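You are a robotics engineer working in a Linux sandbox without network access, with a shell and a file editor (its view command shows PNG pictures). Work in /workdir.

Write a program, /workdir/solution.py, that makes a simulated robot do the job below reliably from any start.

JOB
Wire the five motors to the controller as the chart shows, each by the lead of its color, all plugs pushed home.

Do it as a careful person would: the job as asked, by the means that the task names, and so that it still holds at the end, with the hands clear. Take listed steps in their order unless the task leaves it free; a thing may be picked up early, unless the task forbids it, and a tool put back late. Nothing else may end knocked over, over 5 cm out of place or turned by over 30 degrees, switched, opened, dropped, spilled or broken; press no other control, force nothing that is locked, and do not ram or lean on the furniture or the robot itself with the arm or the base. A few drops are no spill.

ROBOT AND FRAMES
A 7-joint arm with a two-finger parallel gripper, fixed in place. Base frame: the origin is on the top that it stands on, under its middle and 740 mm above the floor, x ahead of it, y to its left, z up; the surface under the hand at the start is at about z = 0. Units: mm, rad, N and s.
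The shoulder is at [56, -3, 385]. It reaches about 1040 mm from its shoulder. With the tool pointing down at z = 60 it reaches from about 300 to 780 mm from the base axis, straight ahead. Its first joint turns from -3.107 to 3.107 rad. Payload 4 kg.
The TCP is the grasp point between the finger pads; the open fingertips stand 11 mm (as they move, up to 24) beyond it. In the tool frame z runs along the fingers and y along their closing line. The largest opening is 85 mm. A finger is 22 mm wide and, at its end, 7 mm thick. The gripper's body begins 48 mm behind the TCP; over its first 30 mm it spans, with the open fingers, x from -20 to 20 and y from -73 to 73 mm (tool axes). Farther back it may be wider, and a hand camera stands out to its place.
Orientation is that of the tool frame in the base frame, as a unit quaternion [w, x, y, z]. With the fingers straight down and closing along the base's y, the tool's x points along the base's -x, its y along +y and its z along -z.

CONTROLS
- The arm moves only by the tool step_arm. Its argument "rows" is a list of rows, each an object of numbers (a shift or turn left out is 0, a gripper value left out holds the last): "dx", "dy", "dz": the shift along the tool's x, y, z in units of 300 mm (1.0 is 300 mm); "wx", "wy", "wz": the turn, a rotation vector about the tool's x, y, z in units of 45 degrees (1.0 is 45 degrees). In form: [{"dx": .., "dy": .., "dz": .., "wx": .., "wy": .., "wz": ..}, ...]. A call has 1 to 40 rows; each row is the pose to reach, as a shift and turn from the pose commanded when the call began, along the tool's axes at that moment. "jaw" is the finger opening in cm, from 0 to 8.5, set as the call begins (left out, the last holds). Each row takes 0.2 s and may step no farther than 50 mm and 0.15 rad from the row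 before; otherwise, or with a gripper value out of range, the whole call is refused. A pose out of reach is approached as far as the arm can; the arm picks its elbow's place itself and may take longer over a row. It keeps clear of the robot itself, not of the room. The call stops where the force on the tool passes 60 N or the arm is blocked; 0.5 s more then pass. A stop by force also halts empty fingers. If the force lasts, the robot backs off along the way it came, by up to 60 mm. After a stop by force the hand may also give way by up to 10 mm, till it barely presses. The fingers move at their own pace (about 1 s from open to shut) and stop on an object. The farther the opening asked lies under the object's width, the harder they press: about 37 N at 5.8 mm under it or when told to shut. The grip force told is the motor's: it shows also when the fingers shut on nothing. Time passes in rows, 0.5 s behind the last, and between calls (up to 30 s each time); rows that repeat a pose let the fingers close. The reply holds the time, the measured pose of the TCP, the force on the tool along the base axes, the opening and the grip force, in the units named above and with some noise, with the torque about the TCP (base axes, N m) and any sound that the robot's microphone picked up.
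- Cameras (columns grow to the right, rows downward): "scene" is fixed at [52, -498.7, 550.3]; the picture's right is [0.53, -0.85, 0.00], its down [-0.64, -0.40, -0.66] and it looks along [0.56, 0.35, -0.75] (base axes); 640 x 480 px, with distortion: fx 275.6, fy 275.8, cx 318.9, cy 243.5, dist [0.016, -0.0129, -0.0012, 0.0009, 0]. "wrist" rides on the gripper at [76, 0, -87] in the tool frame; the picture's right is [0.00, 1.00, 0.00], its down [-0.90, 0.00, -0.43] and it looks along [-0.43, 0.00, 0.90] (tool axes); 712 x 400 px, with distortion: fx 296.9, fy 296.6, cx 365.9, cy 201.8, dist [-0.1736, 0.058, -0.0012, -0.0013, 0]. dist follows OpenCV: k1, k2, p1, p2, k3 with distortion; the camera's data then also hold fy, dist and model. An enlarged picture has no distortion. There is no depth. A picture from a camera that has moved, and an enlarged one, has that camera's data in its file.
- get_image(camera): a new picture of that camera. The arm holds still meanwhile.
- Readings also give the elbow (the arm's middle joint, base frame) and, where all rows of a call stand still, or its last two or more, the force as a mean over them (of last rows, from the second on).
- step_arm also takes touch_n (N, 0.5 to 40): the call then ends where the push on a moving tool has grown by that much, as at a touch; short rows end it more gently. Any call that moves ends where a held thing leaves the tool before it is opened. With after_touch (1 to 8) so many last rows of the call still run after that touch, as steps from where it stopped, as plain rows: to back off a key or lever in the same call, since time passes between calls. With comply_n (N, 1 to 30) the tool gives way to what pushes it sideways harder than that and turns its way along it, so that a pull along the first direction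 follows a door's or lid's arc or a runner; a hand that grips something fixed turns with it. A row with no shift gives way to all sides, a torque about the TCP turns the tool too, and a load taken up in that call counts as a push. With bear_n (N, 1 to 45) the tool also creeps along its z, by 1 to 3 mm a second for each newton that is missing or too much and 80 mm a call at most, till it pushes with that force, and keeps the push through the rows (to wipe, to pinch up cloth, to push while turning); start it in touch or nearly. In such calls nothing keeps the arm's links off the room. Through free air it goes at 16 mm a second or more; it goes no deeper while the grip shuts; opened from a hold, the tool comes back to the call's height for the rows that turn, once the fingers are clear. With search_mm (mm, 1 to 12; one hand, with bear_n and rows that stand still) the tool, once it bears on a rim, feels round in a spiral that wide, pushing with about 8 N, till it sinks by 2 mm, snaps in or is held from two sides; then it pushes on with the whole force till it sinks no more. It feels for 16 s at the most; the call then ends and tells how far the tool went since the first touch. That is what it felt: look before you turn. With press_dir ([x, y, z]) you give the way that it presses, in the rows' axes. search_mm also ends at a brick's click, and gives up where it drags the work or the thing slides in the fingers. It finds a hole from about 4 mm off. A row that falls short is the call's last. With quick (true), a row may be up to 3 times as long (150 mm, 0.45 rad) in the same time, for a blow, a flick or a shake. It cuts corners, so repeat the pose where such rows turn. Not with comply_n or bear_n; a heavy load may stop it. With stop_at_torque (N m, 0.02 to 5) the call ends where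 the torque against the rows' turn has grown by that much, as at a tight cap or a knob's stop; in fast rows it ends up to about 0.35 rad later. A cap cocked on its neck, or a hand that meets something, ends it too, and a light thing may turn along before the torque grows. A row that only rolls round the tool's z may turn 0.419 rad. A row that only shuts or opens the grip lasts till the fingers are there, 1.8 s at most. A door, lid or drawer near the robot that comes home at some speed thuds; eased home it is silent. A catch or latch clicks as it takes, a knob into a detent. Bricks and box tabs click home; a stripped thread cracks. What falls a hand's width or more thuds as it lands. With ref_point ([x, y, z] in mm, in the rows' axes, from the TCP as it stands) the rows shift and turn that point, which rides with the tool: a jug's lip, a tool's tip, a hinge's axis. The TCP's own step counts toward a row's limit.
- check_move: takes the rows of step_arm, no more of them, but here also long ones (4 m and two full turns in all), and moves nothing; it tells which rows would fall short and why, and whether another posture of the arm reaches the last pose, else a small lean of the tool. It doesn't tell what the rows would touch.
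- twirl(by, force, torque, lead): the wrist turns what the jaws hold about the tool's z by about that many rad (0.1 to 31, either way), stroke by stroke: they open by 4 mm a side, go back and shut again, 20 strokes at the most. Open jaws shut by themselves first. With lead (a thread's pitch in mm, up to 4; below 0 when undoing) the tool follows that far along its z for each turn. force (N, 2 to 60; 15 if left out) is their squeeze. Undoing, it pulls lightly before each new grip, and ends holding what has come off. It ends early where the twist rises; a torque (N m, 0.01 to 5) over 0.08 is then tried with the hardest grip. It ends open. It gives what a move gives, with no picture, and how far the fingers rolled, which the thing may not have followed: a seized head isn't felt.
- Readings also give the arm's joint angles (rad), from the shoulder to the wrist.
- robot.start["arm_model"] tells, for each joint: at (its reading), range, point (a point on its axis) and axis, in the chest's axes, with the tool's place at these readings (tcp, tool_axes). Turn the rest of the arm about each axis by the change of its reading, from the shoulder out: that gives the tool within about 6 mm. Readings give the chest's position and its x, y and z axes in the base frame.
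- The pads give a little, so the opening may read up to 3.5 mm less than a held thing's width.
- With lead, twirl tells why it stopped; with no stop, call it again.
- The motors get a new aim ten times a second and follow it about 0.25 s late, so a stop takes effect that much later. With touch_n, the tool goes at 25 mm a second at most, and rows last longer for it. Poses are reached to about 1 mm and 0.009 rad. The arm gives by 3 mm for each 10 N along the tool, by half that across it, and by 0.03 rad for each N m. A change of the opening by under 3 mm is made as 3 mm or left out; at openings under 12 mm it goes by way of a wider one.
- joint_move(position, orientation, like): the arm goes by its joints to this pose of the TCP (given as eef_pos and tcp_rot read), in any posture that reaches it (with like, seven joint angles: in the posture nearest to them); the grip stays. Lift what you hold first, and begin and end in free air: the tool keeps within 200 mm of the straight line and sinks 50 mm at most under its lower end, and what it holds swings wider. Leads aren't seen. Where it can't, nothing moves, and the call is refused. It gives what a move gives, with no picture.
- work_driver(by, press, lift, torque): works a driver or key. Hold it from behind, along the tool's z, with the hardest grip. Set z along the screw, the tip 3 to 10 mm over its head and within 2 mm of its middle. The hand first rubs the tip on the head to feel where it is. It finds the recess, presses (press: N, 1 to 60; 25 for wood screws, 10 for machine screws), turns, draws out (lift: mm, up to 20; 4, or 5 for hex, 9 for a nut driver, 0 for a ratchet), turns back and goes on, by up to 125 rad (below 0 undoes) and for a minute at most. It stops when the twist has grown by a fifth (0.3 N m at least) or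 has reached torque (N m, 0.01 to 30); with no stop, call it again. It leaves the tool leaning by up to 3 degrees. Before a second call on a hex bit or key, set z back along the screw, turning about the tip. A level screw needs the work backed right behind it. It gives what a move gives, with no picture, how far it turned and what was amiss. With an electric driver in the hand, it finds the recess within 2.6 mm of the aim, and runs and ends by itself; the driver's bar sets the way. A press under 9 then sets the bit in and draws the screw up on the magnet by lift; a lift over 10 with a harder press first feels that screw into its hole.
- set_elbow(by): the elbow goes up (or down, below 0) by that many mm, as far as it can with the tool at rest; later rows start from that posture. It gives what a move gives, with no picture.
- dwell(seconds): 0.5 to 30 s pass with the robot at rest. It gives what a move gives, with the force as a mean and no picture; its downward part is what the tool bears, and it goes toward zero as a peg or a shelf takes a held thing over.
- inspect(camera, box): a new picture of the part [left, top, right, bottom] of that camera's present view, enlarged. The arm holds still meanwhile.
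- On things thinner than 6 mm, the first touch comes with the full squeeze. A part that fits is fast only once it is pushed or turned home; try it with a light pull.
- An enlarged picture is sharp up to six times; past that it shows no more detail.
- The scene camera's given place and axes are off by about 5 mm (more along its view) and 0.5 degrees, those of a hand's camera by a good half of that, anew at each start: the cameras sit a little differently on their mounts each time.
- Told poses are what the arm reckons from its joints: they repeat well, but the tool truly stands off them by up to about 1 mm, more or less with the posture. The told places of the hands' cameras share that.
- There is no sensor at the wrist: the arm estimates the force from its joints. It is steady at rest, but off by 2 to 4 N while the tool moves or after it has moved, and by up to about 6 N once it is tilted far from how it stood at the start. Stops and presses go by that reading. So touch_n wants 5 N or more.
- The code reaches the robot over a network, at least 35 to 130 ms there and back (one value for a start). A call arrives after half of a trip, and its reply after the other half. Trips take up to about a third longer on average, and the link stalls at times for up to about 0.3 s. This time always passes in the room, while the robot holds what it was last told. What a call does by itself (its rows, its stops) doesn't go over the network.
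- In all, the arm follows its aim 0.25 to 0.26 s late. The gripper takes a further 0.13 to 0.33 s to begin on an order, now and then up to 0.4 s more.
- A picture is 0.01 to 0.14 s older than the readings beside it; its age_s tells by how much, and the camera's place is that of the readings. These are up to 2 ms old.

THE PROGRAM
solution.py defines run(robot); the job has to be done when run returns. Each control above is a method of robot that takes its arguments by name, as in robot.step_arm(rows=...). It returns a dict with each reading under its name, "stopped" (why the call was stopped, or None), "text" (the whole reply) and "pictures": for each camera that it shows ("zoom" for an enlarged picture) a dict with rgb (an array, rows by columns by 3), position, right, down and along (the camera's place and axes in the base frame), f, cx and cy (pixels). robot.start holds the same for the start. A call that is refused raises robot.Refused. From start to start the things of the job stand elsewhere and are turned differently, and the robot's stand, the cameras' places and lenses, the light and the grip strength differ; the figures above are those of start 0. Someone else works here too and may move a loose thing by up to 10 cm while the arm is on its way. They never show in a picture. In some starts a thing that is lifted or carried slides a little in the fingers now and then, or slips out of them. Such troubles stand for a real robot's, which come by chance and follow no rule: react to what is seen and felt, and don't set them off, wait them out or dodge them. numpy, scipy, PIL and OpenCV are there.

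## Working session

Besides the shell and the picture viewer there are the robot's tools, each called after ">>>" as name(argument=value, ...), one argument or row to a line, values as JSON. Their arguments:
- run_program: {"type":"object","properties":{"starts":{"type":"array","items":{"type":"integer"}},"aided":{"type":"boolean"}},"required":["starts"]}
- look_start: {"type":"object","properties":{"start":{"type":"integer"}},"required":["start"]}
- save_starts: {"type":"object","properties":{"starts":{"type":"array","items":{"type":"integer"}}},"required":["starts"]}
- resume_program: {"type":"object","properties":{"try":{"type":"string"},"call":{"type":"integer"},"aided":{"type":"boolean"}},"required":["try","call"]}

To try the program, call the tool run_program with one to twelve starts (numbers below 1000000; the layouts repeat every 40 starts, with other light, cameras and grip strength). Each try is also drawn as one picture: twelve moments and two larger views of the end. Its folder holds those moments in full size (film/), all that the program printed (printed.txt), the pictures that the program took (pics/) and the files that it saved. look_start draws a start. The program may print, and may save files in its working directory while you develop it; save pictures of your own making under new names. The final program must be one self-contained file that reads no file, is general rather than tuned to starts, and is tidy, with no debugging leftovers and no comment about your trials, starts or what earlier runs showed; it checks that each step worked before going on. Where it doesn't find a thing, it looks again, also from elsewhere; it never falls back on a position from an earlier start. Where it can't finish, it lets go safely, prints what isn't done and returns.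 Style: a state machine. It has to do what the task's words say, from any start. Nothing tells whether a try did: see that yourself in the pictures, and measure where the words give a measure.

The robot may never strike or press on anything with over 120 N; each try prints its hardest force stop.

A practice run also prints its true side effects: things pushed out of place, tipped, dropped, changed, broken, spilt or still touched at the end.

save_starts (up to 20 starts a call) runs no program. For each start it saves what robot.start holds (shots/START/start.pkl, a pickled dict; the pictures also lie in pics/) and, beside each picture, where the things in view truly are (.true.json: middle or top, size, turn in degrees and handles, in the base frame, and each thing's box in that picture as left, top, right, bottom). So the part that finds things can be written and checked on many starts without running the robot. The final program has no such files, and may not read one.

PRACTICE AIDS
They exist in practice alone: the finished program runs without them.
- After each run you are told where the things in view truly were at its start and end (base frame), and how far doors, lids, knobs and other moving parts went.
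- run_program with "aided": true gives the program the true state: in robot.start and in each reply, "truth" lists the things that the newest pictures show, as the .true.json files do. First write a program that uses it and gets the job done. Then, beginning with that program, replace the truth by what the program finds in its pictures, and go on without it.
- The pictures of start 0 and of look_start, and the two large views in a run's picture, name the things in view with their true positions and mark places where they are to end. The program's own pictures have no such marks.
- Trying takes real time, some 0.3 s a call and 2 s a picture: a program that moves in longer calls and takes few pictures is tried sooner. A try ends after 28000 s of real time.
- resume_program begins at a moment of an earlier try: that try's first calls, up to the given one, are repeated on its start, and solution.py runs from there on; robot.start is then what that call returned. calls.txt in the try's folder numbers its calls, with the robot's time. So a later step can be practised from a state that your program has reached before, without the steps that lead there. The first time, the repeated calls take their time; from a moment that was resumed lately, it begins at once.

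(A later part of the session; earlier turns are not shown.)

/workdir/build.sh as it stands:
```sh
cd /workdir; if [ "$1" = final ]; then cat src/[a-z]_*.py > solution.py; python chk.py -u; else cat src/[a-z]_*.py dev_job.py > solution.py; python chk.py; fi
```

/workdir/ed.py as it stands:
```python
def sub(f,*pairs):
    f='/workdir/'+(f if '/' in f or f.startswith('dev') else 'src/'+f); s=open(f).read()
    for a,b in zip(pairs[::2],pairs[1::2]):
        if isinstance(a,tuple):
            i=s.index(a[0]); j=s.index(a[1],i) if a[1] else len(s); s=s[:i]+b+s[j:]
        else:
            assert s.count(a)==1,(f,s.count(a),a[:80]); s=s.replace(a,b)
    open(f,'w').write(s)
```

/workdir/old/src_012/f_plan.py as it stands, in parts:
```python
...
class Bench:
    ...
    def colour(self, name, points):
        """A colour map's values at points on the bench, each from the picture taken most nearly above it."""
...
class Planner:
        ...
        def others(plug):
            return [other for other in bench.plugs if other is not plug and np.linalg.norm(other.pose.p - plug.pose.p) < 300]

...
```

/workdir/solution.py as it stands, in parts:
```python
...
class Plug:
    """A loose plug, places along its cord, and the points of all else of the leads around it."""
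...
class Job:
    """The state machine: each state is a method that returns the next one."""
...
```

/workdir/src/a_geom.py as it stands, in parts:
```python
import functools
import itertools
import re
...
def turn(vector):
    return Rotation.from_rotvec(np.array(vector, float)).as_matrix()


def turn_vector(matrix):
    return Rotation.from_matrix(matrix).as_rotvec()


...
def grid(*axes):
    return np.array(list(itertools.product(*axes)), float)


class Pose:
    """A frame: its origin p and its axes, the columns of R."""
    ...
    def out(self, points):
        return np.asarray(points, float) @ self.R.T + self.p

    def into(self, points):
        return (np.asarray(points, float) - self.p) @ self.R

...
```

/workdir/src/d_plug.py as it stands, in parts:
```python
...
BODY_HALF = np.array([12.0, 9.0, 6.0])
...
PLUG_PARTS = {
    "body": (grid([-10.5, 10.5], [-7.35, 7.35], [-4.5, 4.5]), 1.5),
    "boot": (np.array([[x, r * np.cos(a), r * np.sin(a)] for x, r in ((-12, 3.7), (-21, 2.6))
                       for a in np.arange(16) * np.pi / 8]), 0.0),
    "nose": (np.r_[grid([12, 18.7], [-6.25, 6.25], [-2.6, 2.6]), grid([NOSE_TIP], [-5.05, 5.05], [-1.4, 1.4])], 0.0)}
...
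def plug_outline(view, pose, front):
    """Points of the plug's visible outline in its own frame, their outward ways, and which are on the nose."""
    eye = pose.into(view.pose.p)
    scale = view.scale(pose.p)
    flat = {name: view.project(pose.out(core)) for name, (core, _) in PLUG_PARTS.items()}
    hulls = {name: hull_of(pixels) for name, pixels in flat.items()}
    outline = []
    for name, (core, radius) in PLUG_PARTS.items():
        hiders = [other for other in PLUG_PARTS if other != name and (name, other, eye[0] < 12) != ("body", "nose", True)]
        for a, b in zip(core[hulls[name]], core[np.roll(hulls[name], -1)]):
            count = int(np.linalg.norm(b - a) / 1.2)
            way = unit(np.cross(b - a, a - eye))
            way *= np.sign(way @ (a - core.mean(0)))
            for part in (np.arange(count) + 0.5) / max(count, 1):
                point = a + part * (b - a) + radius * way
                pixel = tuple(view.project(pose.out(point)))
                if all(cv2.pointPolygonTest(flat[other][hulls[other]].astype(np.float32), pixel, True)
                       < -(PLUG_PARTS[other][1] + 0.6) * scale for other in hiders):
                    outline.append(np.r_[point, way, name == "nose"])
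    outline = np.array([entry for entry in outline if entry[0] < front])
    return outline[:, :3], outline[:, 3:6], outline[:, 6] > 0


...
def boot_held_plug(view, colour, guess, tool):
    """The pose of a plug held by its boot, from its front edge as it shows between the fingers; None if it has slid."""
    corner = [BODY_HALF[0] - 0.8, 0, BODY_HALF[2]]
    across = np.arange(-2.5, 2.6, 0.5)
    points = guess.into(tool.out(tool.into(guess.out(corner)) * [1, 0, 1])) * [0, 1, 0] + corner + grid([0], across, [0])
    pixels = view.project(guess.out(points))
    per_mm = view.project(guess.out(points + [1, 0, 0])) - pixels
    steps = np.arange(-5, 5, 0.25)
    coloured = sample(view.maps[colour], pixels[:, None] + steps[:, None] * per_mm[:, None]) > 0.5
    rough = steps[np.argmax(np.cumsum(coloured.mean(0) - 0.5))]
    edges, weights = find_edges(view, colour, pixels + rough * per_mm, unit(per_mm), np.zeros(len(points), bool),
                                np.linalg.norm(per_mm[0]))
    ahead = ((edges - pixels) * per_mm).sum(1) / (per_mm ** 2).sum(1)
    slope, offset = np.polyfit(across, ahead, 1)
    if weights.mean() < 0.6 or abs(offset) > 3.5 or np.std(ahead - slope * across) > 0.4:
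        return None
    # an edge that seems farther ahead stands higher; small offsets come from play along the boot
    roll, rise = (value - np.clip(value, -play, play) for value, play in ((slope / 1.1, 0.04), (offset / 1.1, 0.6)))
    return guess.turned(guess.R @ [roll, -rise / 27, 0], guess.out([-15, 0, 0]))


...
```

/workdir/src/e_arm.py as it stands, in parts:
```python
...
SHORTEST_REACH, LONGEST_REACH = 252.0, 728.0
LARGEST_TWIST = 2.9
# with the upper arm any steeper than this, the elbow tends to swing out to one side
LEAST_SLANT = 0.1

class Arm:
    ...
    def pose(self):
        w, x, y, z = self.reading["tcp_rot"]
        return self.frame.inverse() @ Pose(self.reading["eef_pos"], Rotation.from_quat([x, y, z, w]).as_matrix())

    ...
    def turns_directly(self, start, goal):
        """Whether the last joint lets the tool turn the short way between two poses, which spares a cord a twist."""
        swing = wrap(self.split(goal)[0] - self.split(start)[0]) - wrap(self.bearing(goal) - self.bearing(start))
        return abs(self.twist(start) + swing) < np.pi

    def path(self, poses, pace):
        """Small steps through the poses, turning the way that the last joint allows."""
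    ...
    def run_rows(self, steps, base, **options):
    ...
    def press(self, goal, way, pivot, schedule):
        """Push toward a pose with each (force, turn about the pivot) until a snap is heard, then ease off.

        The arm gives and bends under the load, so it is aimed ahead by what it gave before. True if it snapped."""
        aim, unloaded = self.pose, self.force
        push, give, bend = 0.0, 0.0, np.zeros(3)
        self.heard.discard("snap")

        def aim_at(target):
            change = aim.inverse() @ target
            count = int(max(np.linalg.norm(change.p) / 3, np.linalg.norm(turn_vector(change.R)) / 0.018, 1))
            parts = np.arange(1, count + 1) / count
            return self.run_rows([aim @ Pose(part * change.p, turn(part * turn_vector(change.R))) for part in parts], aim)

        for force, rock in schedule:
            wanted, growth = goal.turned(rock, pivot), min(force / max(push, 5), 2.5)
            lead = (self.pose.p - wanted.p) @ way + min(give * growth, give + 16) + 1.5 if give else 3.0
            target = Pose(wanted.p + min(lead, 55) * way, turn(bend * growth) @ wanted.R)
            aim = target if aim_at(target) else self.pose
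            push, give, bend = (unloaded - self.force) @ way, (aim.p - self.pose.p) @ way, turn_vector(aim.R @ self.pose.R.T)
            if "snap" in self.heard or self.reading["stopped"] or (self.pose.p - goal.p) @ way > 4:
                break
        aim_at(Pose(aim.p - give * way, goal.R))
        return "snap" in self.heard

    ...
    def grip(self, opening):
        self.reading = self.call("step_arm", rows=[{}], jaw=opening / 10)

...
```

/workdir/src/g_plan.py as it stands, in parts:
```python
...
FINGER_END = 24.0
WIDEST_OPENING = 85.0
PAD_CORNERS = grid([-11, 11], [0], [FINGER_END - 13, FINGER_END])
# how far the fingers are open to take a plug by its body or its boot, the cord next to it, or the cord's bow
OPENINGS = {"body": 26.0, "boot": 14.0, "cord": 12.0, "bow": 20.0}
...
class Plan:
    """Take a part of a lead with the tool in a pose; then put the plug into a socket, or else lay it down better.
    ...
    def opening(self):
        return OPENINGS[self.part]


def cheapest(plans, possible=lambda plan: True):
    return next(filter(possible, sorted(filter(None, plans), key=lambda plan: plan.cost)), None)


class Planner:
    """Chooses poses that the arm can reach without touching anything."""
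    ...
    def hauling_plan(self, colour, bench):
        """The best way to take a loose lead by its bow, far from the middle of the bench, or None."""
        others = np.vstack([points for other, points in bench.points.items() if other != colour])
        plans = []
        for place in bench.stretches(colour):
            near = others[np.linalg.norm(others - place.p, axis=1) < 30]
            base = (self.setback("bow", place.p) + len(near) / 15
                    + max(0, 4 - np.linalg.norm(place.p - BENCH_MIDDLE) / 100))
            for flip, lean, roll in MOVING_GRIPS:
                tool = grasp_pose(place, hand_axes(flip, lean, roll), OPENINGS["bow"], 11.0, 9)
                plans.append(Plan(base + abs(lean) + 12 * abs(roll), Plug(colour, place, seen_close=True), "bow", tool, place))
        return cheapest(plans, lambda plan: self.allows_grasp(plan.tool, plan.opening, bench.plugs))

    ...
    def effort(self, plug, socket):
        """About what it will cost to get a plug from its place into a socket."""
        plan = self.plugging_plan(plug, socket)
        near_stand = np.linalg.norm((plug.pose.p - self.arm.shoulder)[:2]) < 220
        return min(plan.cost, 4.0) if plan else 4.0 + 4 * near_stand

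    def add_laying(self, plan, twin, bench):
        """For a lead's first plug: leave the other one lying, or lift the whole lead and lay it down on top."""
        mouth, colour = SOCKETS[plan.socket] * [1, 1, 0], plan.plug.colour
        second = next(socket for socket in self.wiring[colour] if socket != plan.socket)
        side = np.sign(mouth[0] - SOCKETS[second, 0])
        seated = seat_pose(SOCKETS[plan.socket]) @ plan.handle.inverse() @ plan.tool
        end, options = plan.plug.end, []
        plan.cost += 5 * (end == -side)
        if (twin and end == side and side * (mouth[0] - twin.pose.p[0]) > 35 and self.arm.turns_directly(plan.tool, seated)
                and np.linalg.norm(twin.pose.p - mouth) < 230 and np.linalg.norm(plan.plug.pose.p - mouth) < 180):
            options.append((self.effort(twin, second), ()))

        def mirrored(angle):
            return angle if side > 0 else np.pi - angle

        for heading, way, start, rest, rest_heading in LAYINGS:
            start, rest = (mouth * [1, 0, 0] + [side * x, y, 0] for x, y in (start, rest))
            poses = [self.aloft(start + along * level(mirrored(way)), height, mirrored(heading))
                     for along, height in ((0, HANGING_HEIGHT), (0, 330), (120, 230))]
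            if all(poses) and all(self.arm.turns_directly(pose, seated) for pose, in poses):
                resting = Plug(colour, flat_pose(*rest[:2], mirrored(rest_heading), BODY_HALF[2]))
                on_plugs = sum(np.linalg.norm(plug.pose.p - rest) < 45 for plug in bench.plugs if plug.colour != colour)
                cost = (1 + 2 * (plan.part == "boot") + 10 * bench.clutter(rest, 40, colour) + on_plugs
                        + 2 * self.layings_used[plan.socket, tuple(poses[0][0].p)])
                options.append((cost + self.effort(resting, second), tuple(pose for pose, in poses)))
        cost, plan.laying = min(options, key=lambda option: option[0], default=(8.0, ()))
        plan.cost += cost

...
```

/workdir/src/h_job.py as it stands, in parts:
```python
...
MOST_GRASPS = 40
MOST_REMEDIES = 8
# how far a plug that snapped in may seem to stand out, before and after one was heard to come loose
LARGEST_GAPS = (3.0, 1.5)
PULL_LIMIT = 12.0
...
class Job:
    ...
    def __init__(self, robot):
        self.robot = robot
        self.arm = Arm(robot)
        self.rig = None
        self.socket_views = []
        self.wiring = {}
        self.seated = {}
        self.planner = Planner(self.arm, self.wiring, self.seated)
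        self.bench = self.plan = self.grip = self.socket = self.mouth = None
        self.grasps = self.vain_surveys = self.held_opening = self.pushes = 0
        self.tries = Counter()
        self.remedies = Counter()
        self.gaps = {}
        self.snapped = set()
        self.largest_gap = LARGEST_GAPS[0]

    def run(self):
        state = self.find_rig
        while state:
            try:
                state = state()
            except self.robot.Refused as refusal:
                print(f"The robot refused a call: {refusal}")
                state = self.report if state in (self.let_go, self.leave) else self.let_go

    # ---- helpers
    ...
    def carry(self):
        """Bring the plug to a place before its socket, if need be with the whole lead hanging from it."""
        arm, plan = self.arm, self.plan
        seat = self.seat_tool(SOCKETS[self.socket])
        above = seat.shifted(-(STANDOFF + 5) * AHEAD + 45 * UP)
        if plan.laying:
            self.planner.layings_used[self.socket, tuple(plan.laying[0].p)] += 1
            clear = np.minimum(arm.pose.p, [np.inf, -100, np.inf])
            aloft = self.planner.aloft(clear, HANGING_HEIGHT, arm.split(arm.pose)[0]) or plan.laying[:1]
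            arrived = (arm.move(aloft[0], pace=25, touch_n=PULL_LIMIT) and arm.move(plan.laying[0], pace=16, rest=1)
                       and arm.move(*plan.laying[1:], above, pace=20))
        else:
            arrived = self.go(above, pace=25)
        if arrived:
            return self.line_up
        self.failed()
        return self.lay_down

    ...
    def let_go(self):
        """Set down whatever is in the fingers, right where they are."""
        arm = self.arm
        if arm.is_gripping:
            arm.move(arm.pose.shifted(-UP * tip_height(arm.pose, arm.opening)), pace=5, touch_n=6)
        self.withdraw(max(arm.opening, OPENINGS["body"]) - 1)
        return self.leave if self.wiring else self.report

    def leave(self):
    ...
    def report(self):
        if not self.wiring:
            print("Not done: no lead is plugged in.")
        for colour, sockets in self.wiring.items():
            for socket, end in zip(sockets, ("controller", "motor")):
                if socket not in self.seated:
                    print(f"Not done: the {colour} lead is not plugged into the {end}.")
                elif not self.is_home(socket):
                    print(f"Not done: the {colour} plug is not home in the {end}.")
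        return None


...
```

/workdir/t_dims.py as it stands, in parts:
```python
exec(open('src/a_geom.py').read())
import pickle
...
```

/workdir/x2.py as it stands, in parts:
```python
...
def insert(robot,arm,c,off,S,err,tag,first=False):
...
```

View /workdir/runs/031_start74/film.png

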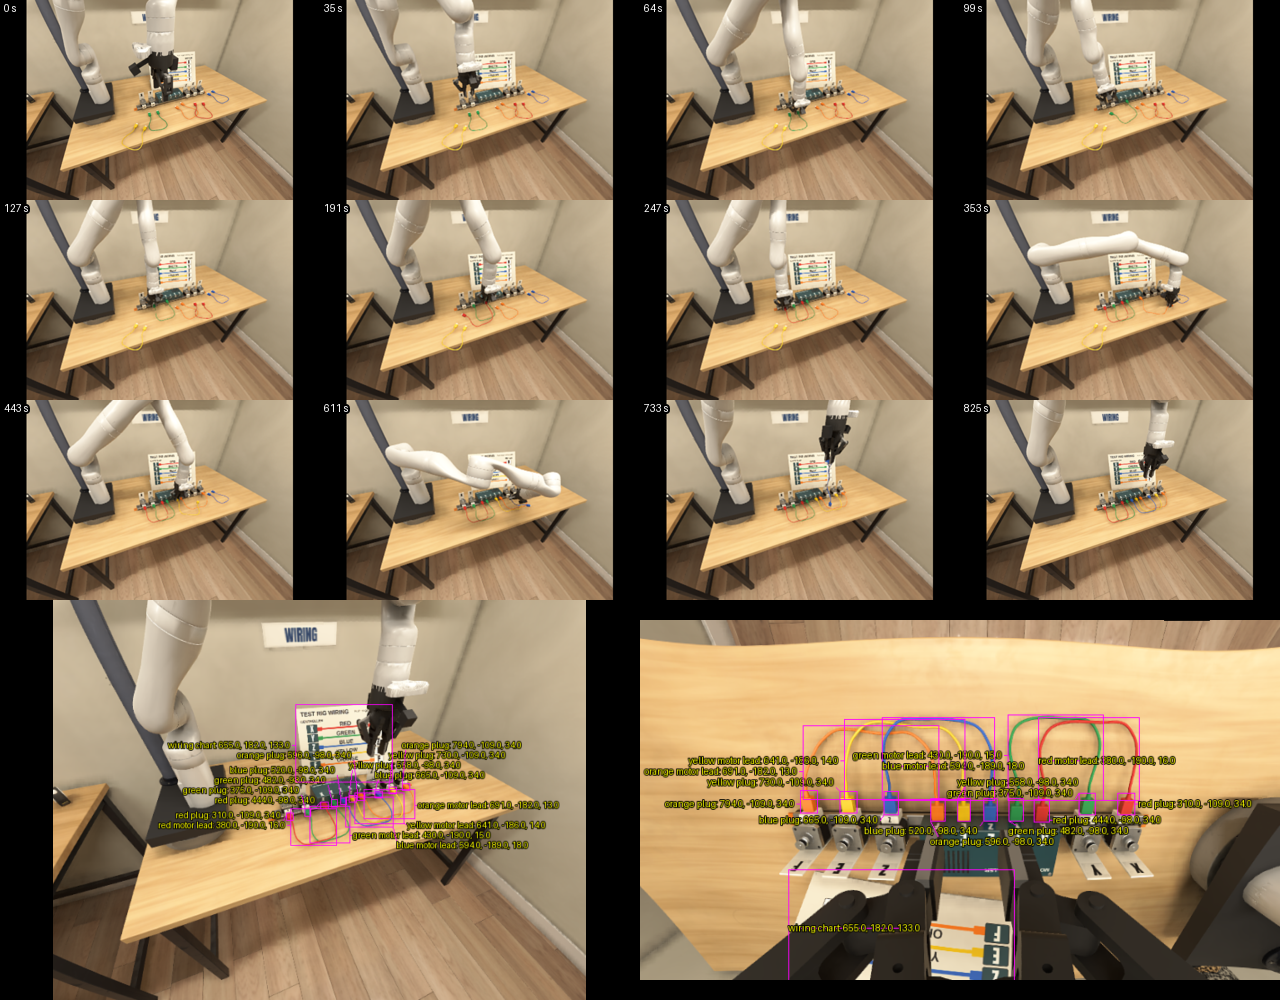

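```bash
cd /workdir && cat > /tmp/tidy.py <<'EOF'
import sys; sys.path.insert(0,'/workdir')
from ed import sub
sub('a_geom.py','import functools\n','''"""Wire five motors to their controller as the chart shows, each by the lead of its colour.

The job is a state machine (class Job, at the end):

    find_rig -> align -> read_chart -> survey -> choose -> look_closely -> choose -> grasp
    grasp -> lift or unplug -> carry -> line_up -> push -> survey
    a lead that lies badly, has slid in the fingers or won't go in: lay_down -> survey
    all plugs in: check_all -> check_seat (-> press_home or begin_anew) -> leave -> report

Only the shapes of the rig and the plugs are known beforehand. Where they are, and which lead goes where,
is taken from the pictures. A plug counts as home once it was heard to snap in and is seen in its seat.
Units are mm, rad and N.
"""

import functools
''')
sub('d_plug.py',
'''        hiders = [other for other in PLUG_PARTS if other != name and (name, other, eye[0] < 12) != ("body", "nose", True)]
''','''        hiders = set(PLUG_PARTS) - {name} - ({"nose"} if name == "body" and eye[0] < BODY_HALF[0] else set())
''',
'''    points = guess.into(tool.out(tool.into(guess.out(corner)) * [1, 0, 1])) * [0, 1, 0] + corner + grid([0], across, [0])
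''','''    midway = guess.into(tool.out(tool.into(guess.out(corner)) * [1, 0, 1]))
    points = midway * [0, 1, 0] + corner + grid([0], across, [0])
''')
sub('e_arm.py',
'''LARGEST_TWIST = 2.9
''','''LARGEST_TWIST = 2.9
WIDEST_OPENING = 85.0
''',
'''            return self.run_rows([aim @ Pose(part * change.p, turn(part * turn_vector(change.R))) for part in parts], aim)
''','''            steps = [aim @ Pose(part * change.p, turn(part * turn_vector(change.R))) for part in parts]
            return self.run_rows(steps, aim)
''',
'''            push, give, bend = (unloaded - self.force) @ way, (aim.p - self.pose.p) @ way, turn_vector(aim.R @ self.pose.R.T)
''','''            push = (unloaded - self.force) @ way
            give, bend = (aim.p - self.pose.p) @ way, turn_vector(aim.R @ self.pose.R.T)
''',
'jaw=opening / 10)','jaw=min(opening, WIDEST_OPENING) / 10)')
sub('g_plan.py',
'WIDEST_OPENING = 85.0\n','',
'''                plans.append(Plan(base + abs(lean) + 12 * abs(roll), Plug(colour, place, seen_close=True), "bow", tool, place))
''','''                cost = base + abs(lean) + 12 * abs(roll)
                plans.append(Plan(cost, Plug(colour, place, seen_close=True), "bow", tool, place))
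''',
'''        if (twin and end == side and side * (mouth[0] - twin.pose.p[0]) > 35 and self.arm.turns_directly(plan.tool, seated)
                and np.linalg.norm(twin.pose.p - mouth) < 230 and np.linalg.norm(plan.plug.pose.p - mouth) < 180):
''','''        if (twin and end == side and side * (mouth[0] - twin.pose.p[0]) > 35
                and np.linalg.norm(twin.pose.p - mouth) < 230 and np.linalg.norm(plan.plug.pose.p - mouth) < 180
                and self.arm.turns_directly(plan.tool, seated)):
''',
'''            if all(poses) and all(self.arm.turns_directly(pose, seated) for pose, in poses):
''','''            laying = tuple(itertools.chain(*poses))
            if all(poses) and all(self.arm.turns_directly(pose, seated) for pose in laying):
''',
'''                        + 2 * self.layings_used[plan.socket, tuple(poses[0][0].p)])
                options.append((cost + self.effort(resting, second), tuple(pose for pose, in poses)))
''','''                        + 2 * self.layings_used[replace(plan, laying=laying).laying_key])
                options.append((cost + self.effort(resting, second), laying))
''',
'''        return OPENINGS[self.part]

''','''        return OPENINGS[self.part]

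    @property
    def laying_key(self):
        """What tells this way of laying the lead from the others."""
        return self.socket, tuple(self.laying[0].p)

''')
sub('h_job.py',
'self.planner.layings_used[self.socket, tuple(plan.laying[0].p)] += 1','self.planner.layings_used[plan.laying_key] += 1',
'MOST_REMEDIES = 8\n','MOST_REMEDIES = 8\nMOST_REFUSALS = 3\n',
'self.grasps = self.vain_surveys = self.held_opening = self.pushes = 0','self.grasps = self.vain_surveys = self.held_opening = self.pushes = self.refusals = 0',
'''                print(f"The robot refused a call: {refusal}")
''','''                print(f"The robot refused a call: {refusal}")
                self.refusals += 1
''',
'''        return self.leave if self.wiring else self.report
''','''        if not self.wiring:
            return self.report
        return self.survey if self.refusals < MOST_REFUSALS else self.leave
''')
EOF
python /tmp/tidy.py && sh build.sh final | grep -v "unused local"; python -m pyflakes solution.py 2>&1 | head; grep -n "#" solution.py | grep -v -- "----" | cut -c1-170
```

```text
unused {'SOCKET_HEIGHT'}
unused attrs {'Pose': [], 'View': [], 'Arm': [], 'Plug': [], 'Bench': [], 'Plan': [], 'Planner': [], 'Job': []}
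long []
ok 1915 lines
python3.13: No module named pyflakes
159:# hue range in degrees, the saturation from which a pixel counts, and the strong and weak colour channel
172:    # where the red channel is overexposed, orange looks yellowish
209:# Rig frame: x along the rail, y from the controller's face backward, z up from the bench.
220:# what is expected where: (colour map, weight, points)
349:# a patch around a letter, as rows of (rightward, upward) from -1 to 1
407:    # chart coordinates: 0 to 1 along the bars, and one unit from row to row
427:# Plug frame: origin in the middle of the body, x toward the nose, y across its width.
431:# each part is a convex core and the radius by which it is rounded
437:# how far a plug's pose may differ from the guess: mm along and rad about its own axes
495:    # the pose's change, the outline's swelling by blur, and that of the flanks, which fingers may shade
626:    # an edge that seems farther ahead stands higher; small offsets come from play along the boot
690:# with the upper arm any steeper than this, the elbow tends to swing out to one side
1038:# how far the fingers are open to take a plug by its body or its boot, the cord next to it, or the cord's bow
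1040:# boxes as (x0, x1, y0, y1, top): the rig and the chart behind it in the rig frame, the robot's stand in its own
1107:# The pads square a plug's body, so only a hand that holds the round boot can roll to reach farther.
1111:# Ways to lay a hanging lead down toward its right socket, in rad and in mm from that socket: the hand's
1112:# heading, its way and its place at first, and the place and heading at which the other plug comes to rest.
1116:# the costs of laying a plug down elsewhere, and of hauling at a lead's bow or unplugging it to begin anew
1118:# about what laying the rest of the lead adds to the cost of its first plug
1253:        # each hold: its cost, the part, its length from the plug, a frame to grasp in, the pads' front, the handle
1289:            # this plug can't give way, so the fingers come down well behind its body
1448:# how far a plug that snapped in may seem to stand out, before and after one was heard to come loose
1453:# the openings at which the fingers hold each part
1456:# forces in N, and turns about the socket's mouth that free a nose which has caught
1461:# other places to look from when a look was in vain: (shift along the rail, height, and zoom or distance)
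1717:            # bring the fingers' edges up against the plug's back, which then takes the push
1806:            # a plug that seems nearly in is only tried with a light pull
```

```bash
cd /workdir && cp solution.py old/solution_final_candidate.py && cat >> solution.py <<'EOF'


def run(robot):
    job = Job(robot)
    original, count = job.line_up, [0]

    def line_up():
        count[0] += 1
        if count[0] in (2, 5):
            robot.step_arm(rows=[{"dx": 1.0}])
        return original()
    job.line_up = line_up
    job.run()
    print("refusals", job.refusals, "seated", len(job.seated), "snapped", len(job.snapped), "grasps", job.grasps)
EOF
python -c "import solution"
```

```text
(no output)
```

>>> run_program(
  starts=[56,45],
)

```text
start 56: the program ran to its end; ended at 693 s after 391 calls; force stops 0; side effects: none; picture: runs/032_start56/film.png
truly, at the start (base frame, mm): red motor lead middle [683.0, 358.0, 3.0]; red plug middle [593.0, 386.0, 6.0], turned 54.0 degrees; red plug middle [628.0, 435.0, 6.0], turned 54.0 degrees; green motor lead middle [402.0, 166.0, 3.0]; green plug middle [344.0, 240.0, 6.0], turned 19.0 degrees; green plug middle [401.0, 260.0, 6.0], turned 19.0 degrees; blue motor lead middle [685.0, 455.0, 3.0]; blue plug middle [594.0, 504.0, 6.0], turned 17.0 degrees; blue plug middle [651.0, 522.0, 6.0], turned 17.0 degrees; yellow motor lead middle [317.0, -44.0, 3.0]; yellow plug middle [271.0, 38.0, 6.0], turned 11.0 degrees; yellow plug middle [330.0, 49.0, 6.0], turned 11.0 degrees; orange motor lead middle [562.0, 283.0, 3.0]; orange plug middle [475.0, 317.0, 6.0], turned 50.0 degrees; orange plug middle [513.0, 363.0, 6.0], turned 50.0 degrees
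truly, at the end (base frame, mm): red motor lead middle [367.0, 168.0, 16.0]; red plug middle [261.0, 178.0, 34.0], turned 45.0 degrees; red plug middle [347.0, 280.0, 34.0], turned 45.0 degrees; green motor lead middle [404.0, 208.0, 16.0]; green plug middle [307.0, 224.0, 34.0], turned 46.0 degrees; green plug middle [374.0, 307.0, 34.0], turned 45.0 degrees; blue motor lead middle [515.0, 342.0, 17.0]; blue plug middle [401.0, 334.0, 34.0], turned 44.0 degrees; blue plug middle [511.0, 429.0, 34.0], turned 46.0 degrees; yellow motor lead middle [551.0, 358.0, 16.0]; yellow plug middle [428.0, 361.0, 34.0], turned 45.0 degrees; yellow plug middle [557.0, 475.0, 34.0], turned 44.0 degrees; orange motor lead middle [582.0, 395.0, 15.0]; orange plug middle [455.0, 388.0, 34.0], turned 46.0 degrees; orange plug middle [603.0, 521.0, 34.0], turned 45.0 degrees; wiring chart middle [210.0, 554.0, 133.0], turned 37.0 degrees
The robot refused a call: row 1 steps farther than a row can; nothing moved
The robot refused a call: row 1 steps farther than a row can; nothing moved
refusals 2 seated 10 snapped 10 grasps 12

start 45: the program ran to its end; ended at 699 s after 410 calls; force stops 0; side effects: none; picture: runs/032_start45/film.png
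truly, at the start (base frame, mm): red motor lead middle [303.0, -589.0, 3.0]; red plug middle [339.0, -502.0, 6.0], turned -41.0 degrees; red plug middle [384.0, -541.0, 6.0], turned -41.0 degrees; green motor lead middle [136.0, -364.0, 3.0]; green plug middle [147.0, -271.0, 6.0], turned -26.0 degrees; green plug middle [201.0, -297.0, 6.0], turned -26.0 degrees; blue motor lead middle [449.0, -596.0, 3.0]; blue plug middle [533.0, -553.0, 6.0], turned -81.0 degrees; blue plug middle [542.0, -613.0, 6.0], turned -81.0 degrees; yellow motor lead middle [-31.0, -282.0, 2.0]; yellow plug middle [44.0, -226.0, 6.0], turned -72.0 degrees; yellow plug middle [63.0, -283.0, 6.0], turned -72.0 degrees; orange motor lead middle [360.0, -516.0, 3.0]; orange plug middle [381.0, -424.0, 6.0], turned -32.0 degrees; orange plug middle [432.0, -456.0, 6.0], turned -32.0 degrees; wiring chart middle [577.0, -189.0, 133.0], turned -59.0 degrees
truly, at the end (base frame, mm): red motor lead middle [169.0, -296.0, 17.0]; red plug middle [178.0, -190.0, 35.0], turned -44.0 degrees; red plug middle [280.0, -277.0, 34.0], turned -45.0 degrees; green motor lead middle [206.0, -333.0, 15.0]; green plug middle [224.0, -236.0, 34.0], turned -44.0 degrees; green plug middle [307.0, -304.0, 34.0], turned -45.0 degrees; blue motor lead middle [317.0, -442.0, 16.0]; blue plug middle [334.0, -330.0, 34.0], turned -45.0 degrees; blue plug middle [429.0, -441.0, 34.0], turned -45.0 degrees; yellow motor lead middle [358.0, -479.0, 15.0]; yellow plug middle [361.0, -358.0, 34.0], turned -44.0 degrees; yellow plug middle [475.0, -487.0, 34.0], turned -46.0 degrees; orange motor lead middle [396.0, -512.0, 15.0]; orange plug middle [388.0, -385.0, 34.0], turned -44.0 degrees; orange plug middle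 [521.0, -533.0, 34.0], turned -45.0 degrees; wiring chart middle [577.0, -189.0, 133.0], turned -59.0 degrees
The robot refused a call: row 1 steps farther than a row can; nothing moved
The robot refused a call: row 1 steps farther than a row can; nothing moved
refusals 2 seated 10 snapped 10 grasps 13
```

```bash
cd /workdir && sh build.sh final | grep -v "unused local"; cmp solution.py old/solution_final_candidate.py && md5sum solution.py; grep -nE "open\(|pickle|truth|import os|print\(" solution.py; tail -5 solution.py; ls runs/032_start56; ls runs | sed 's/.*_start//' | sort -n | uniq | tr '\n' ' '
```

```text
unused {'SOCKET_HEIGHT'}
unused attrs {'Pose': [], 'View': [], 'Arm': [], 'Plug': [], 'Bench': [], 'Plan': [], 'Planner': [], 'Job': []}
long []
ok 1915 lines
2ae7a5431dc629bfe39ff2606cb49459  solution.py
1491:                print(f"The robot refused a call: {refusal}")
1587:        print("The controller and the motors were not found.")
1637:        print("The chart could not be read.")
1903:            print("Not done: no lead is plugged in.")
1907:                    print(f"Not done: the {colour} lead is not plugged into the {end}.")
1909:                    print(f"Not done: the {colour} plug is not home in the {end}.")
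        return None


def run(robot):
    Job(robot).run()
calls.txt
film
film.png
pics
printed.txt
solution.py
0 1 2 3 4 5 6 7 8 9 10 11 12 13 14 15 16 17 18 19 20 21 22 23 24 25 26 27 28 29 30 31 32 36 40 43 44 45 46 47 48 49 50 51 52 53 55 56 57 59 60 69 73 74 75 78 79 
```

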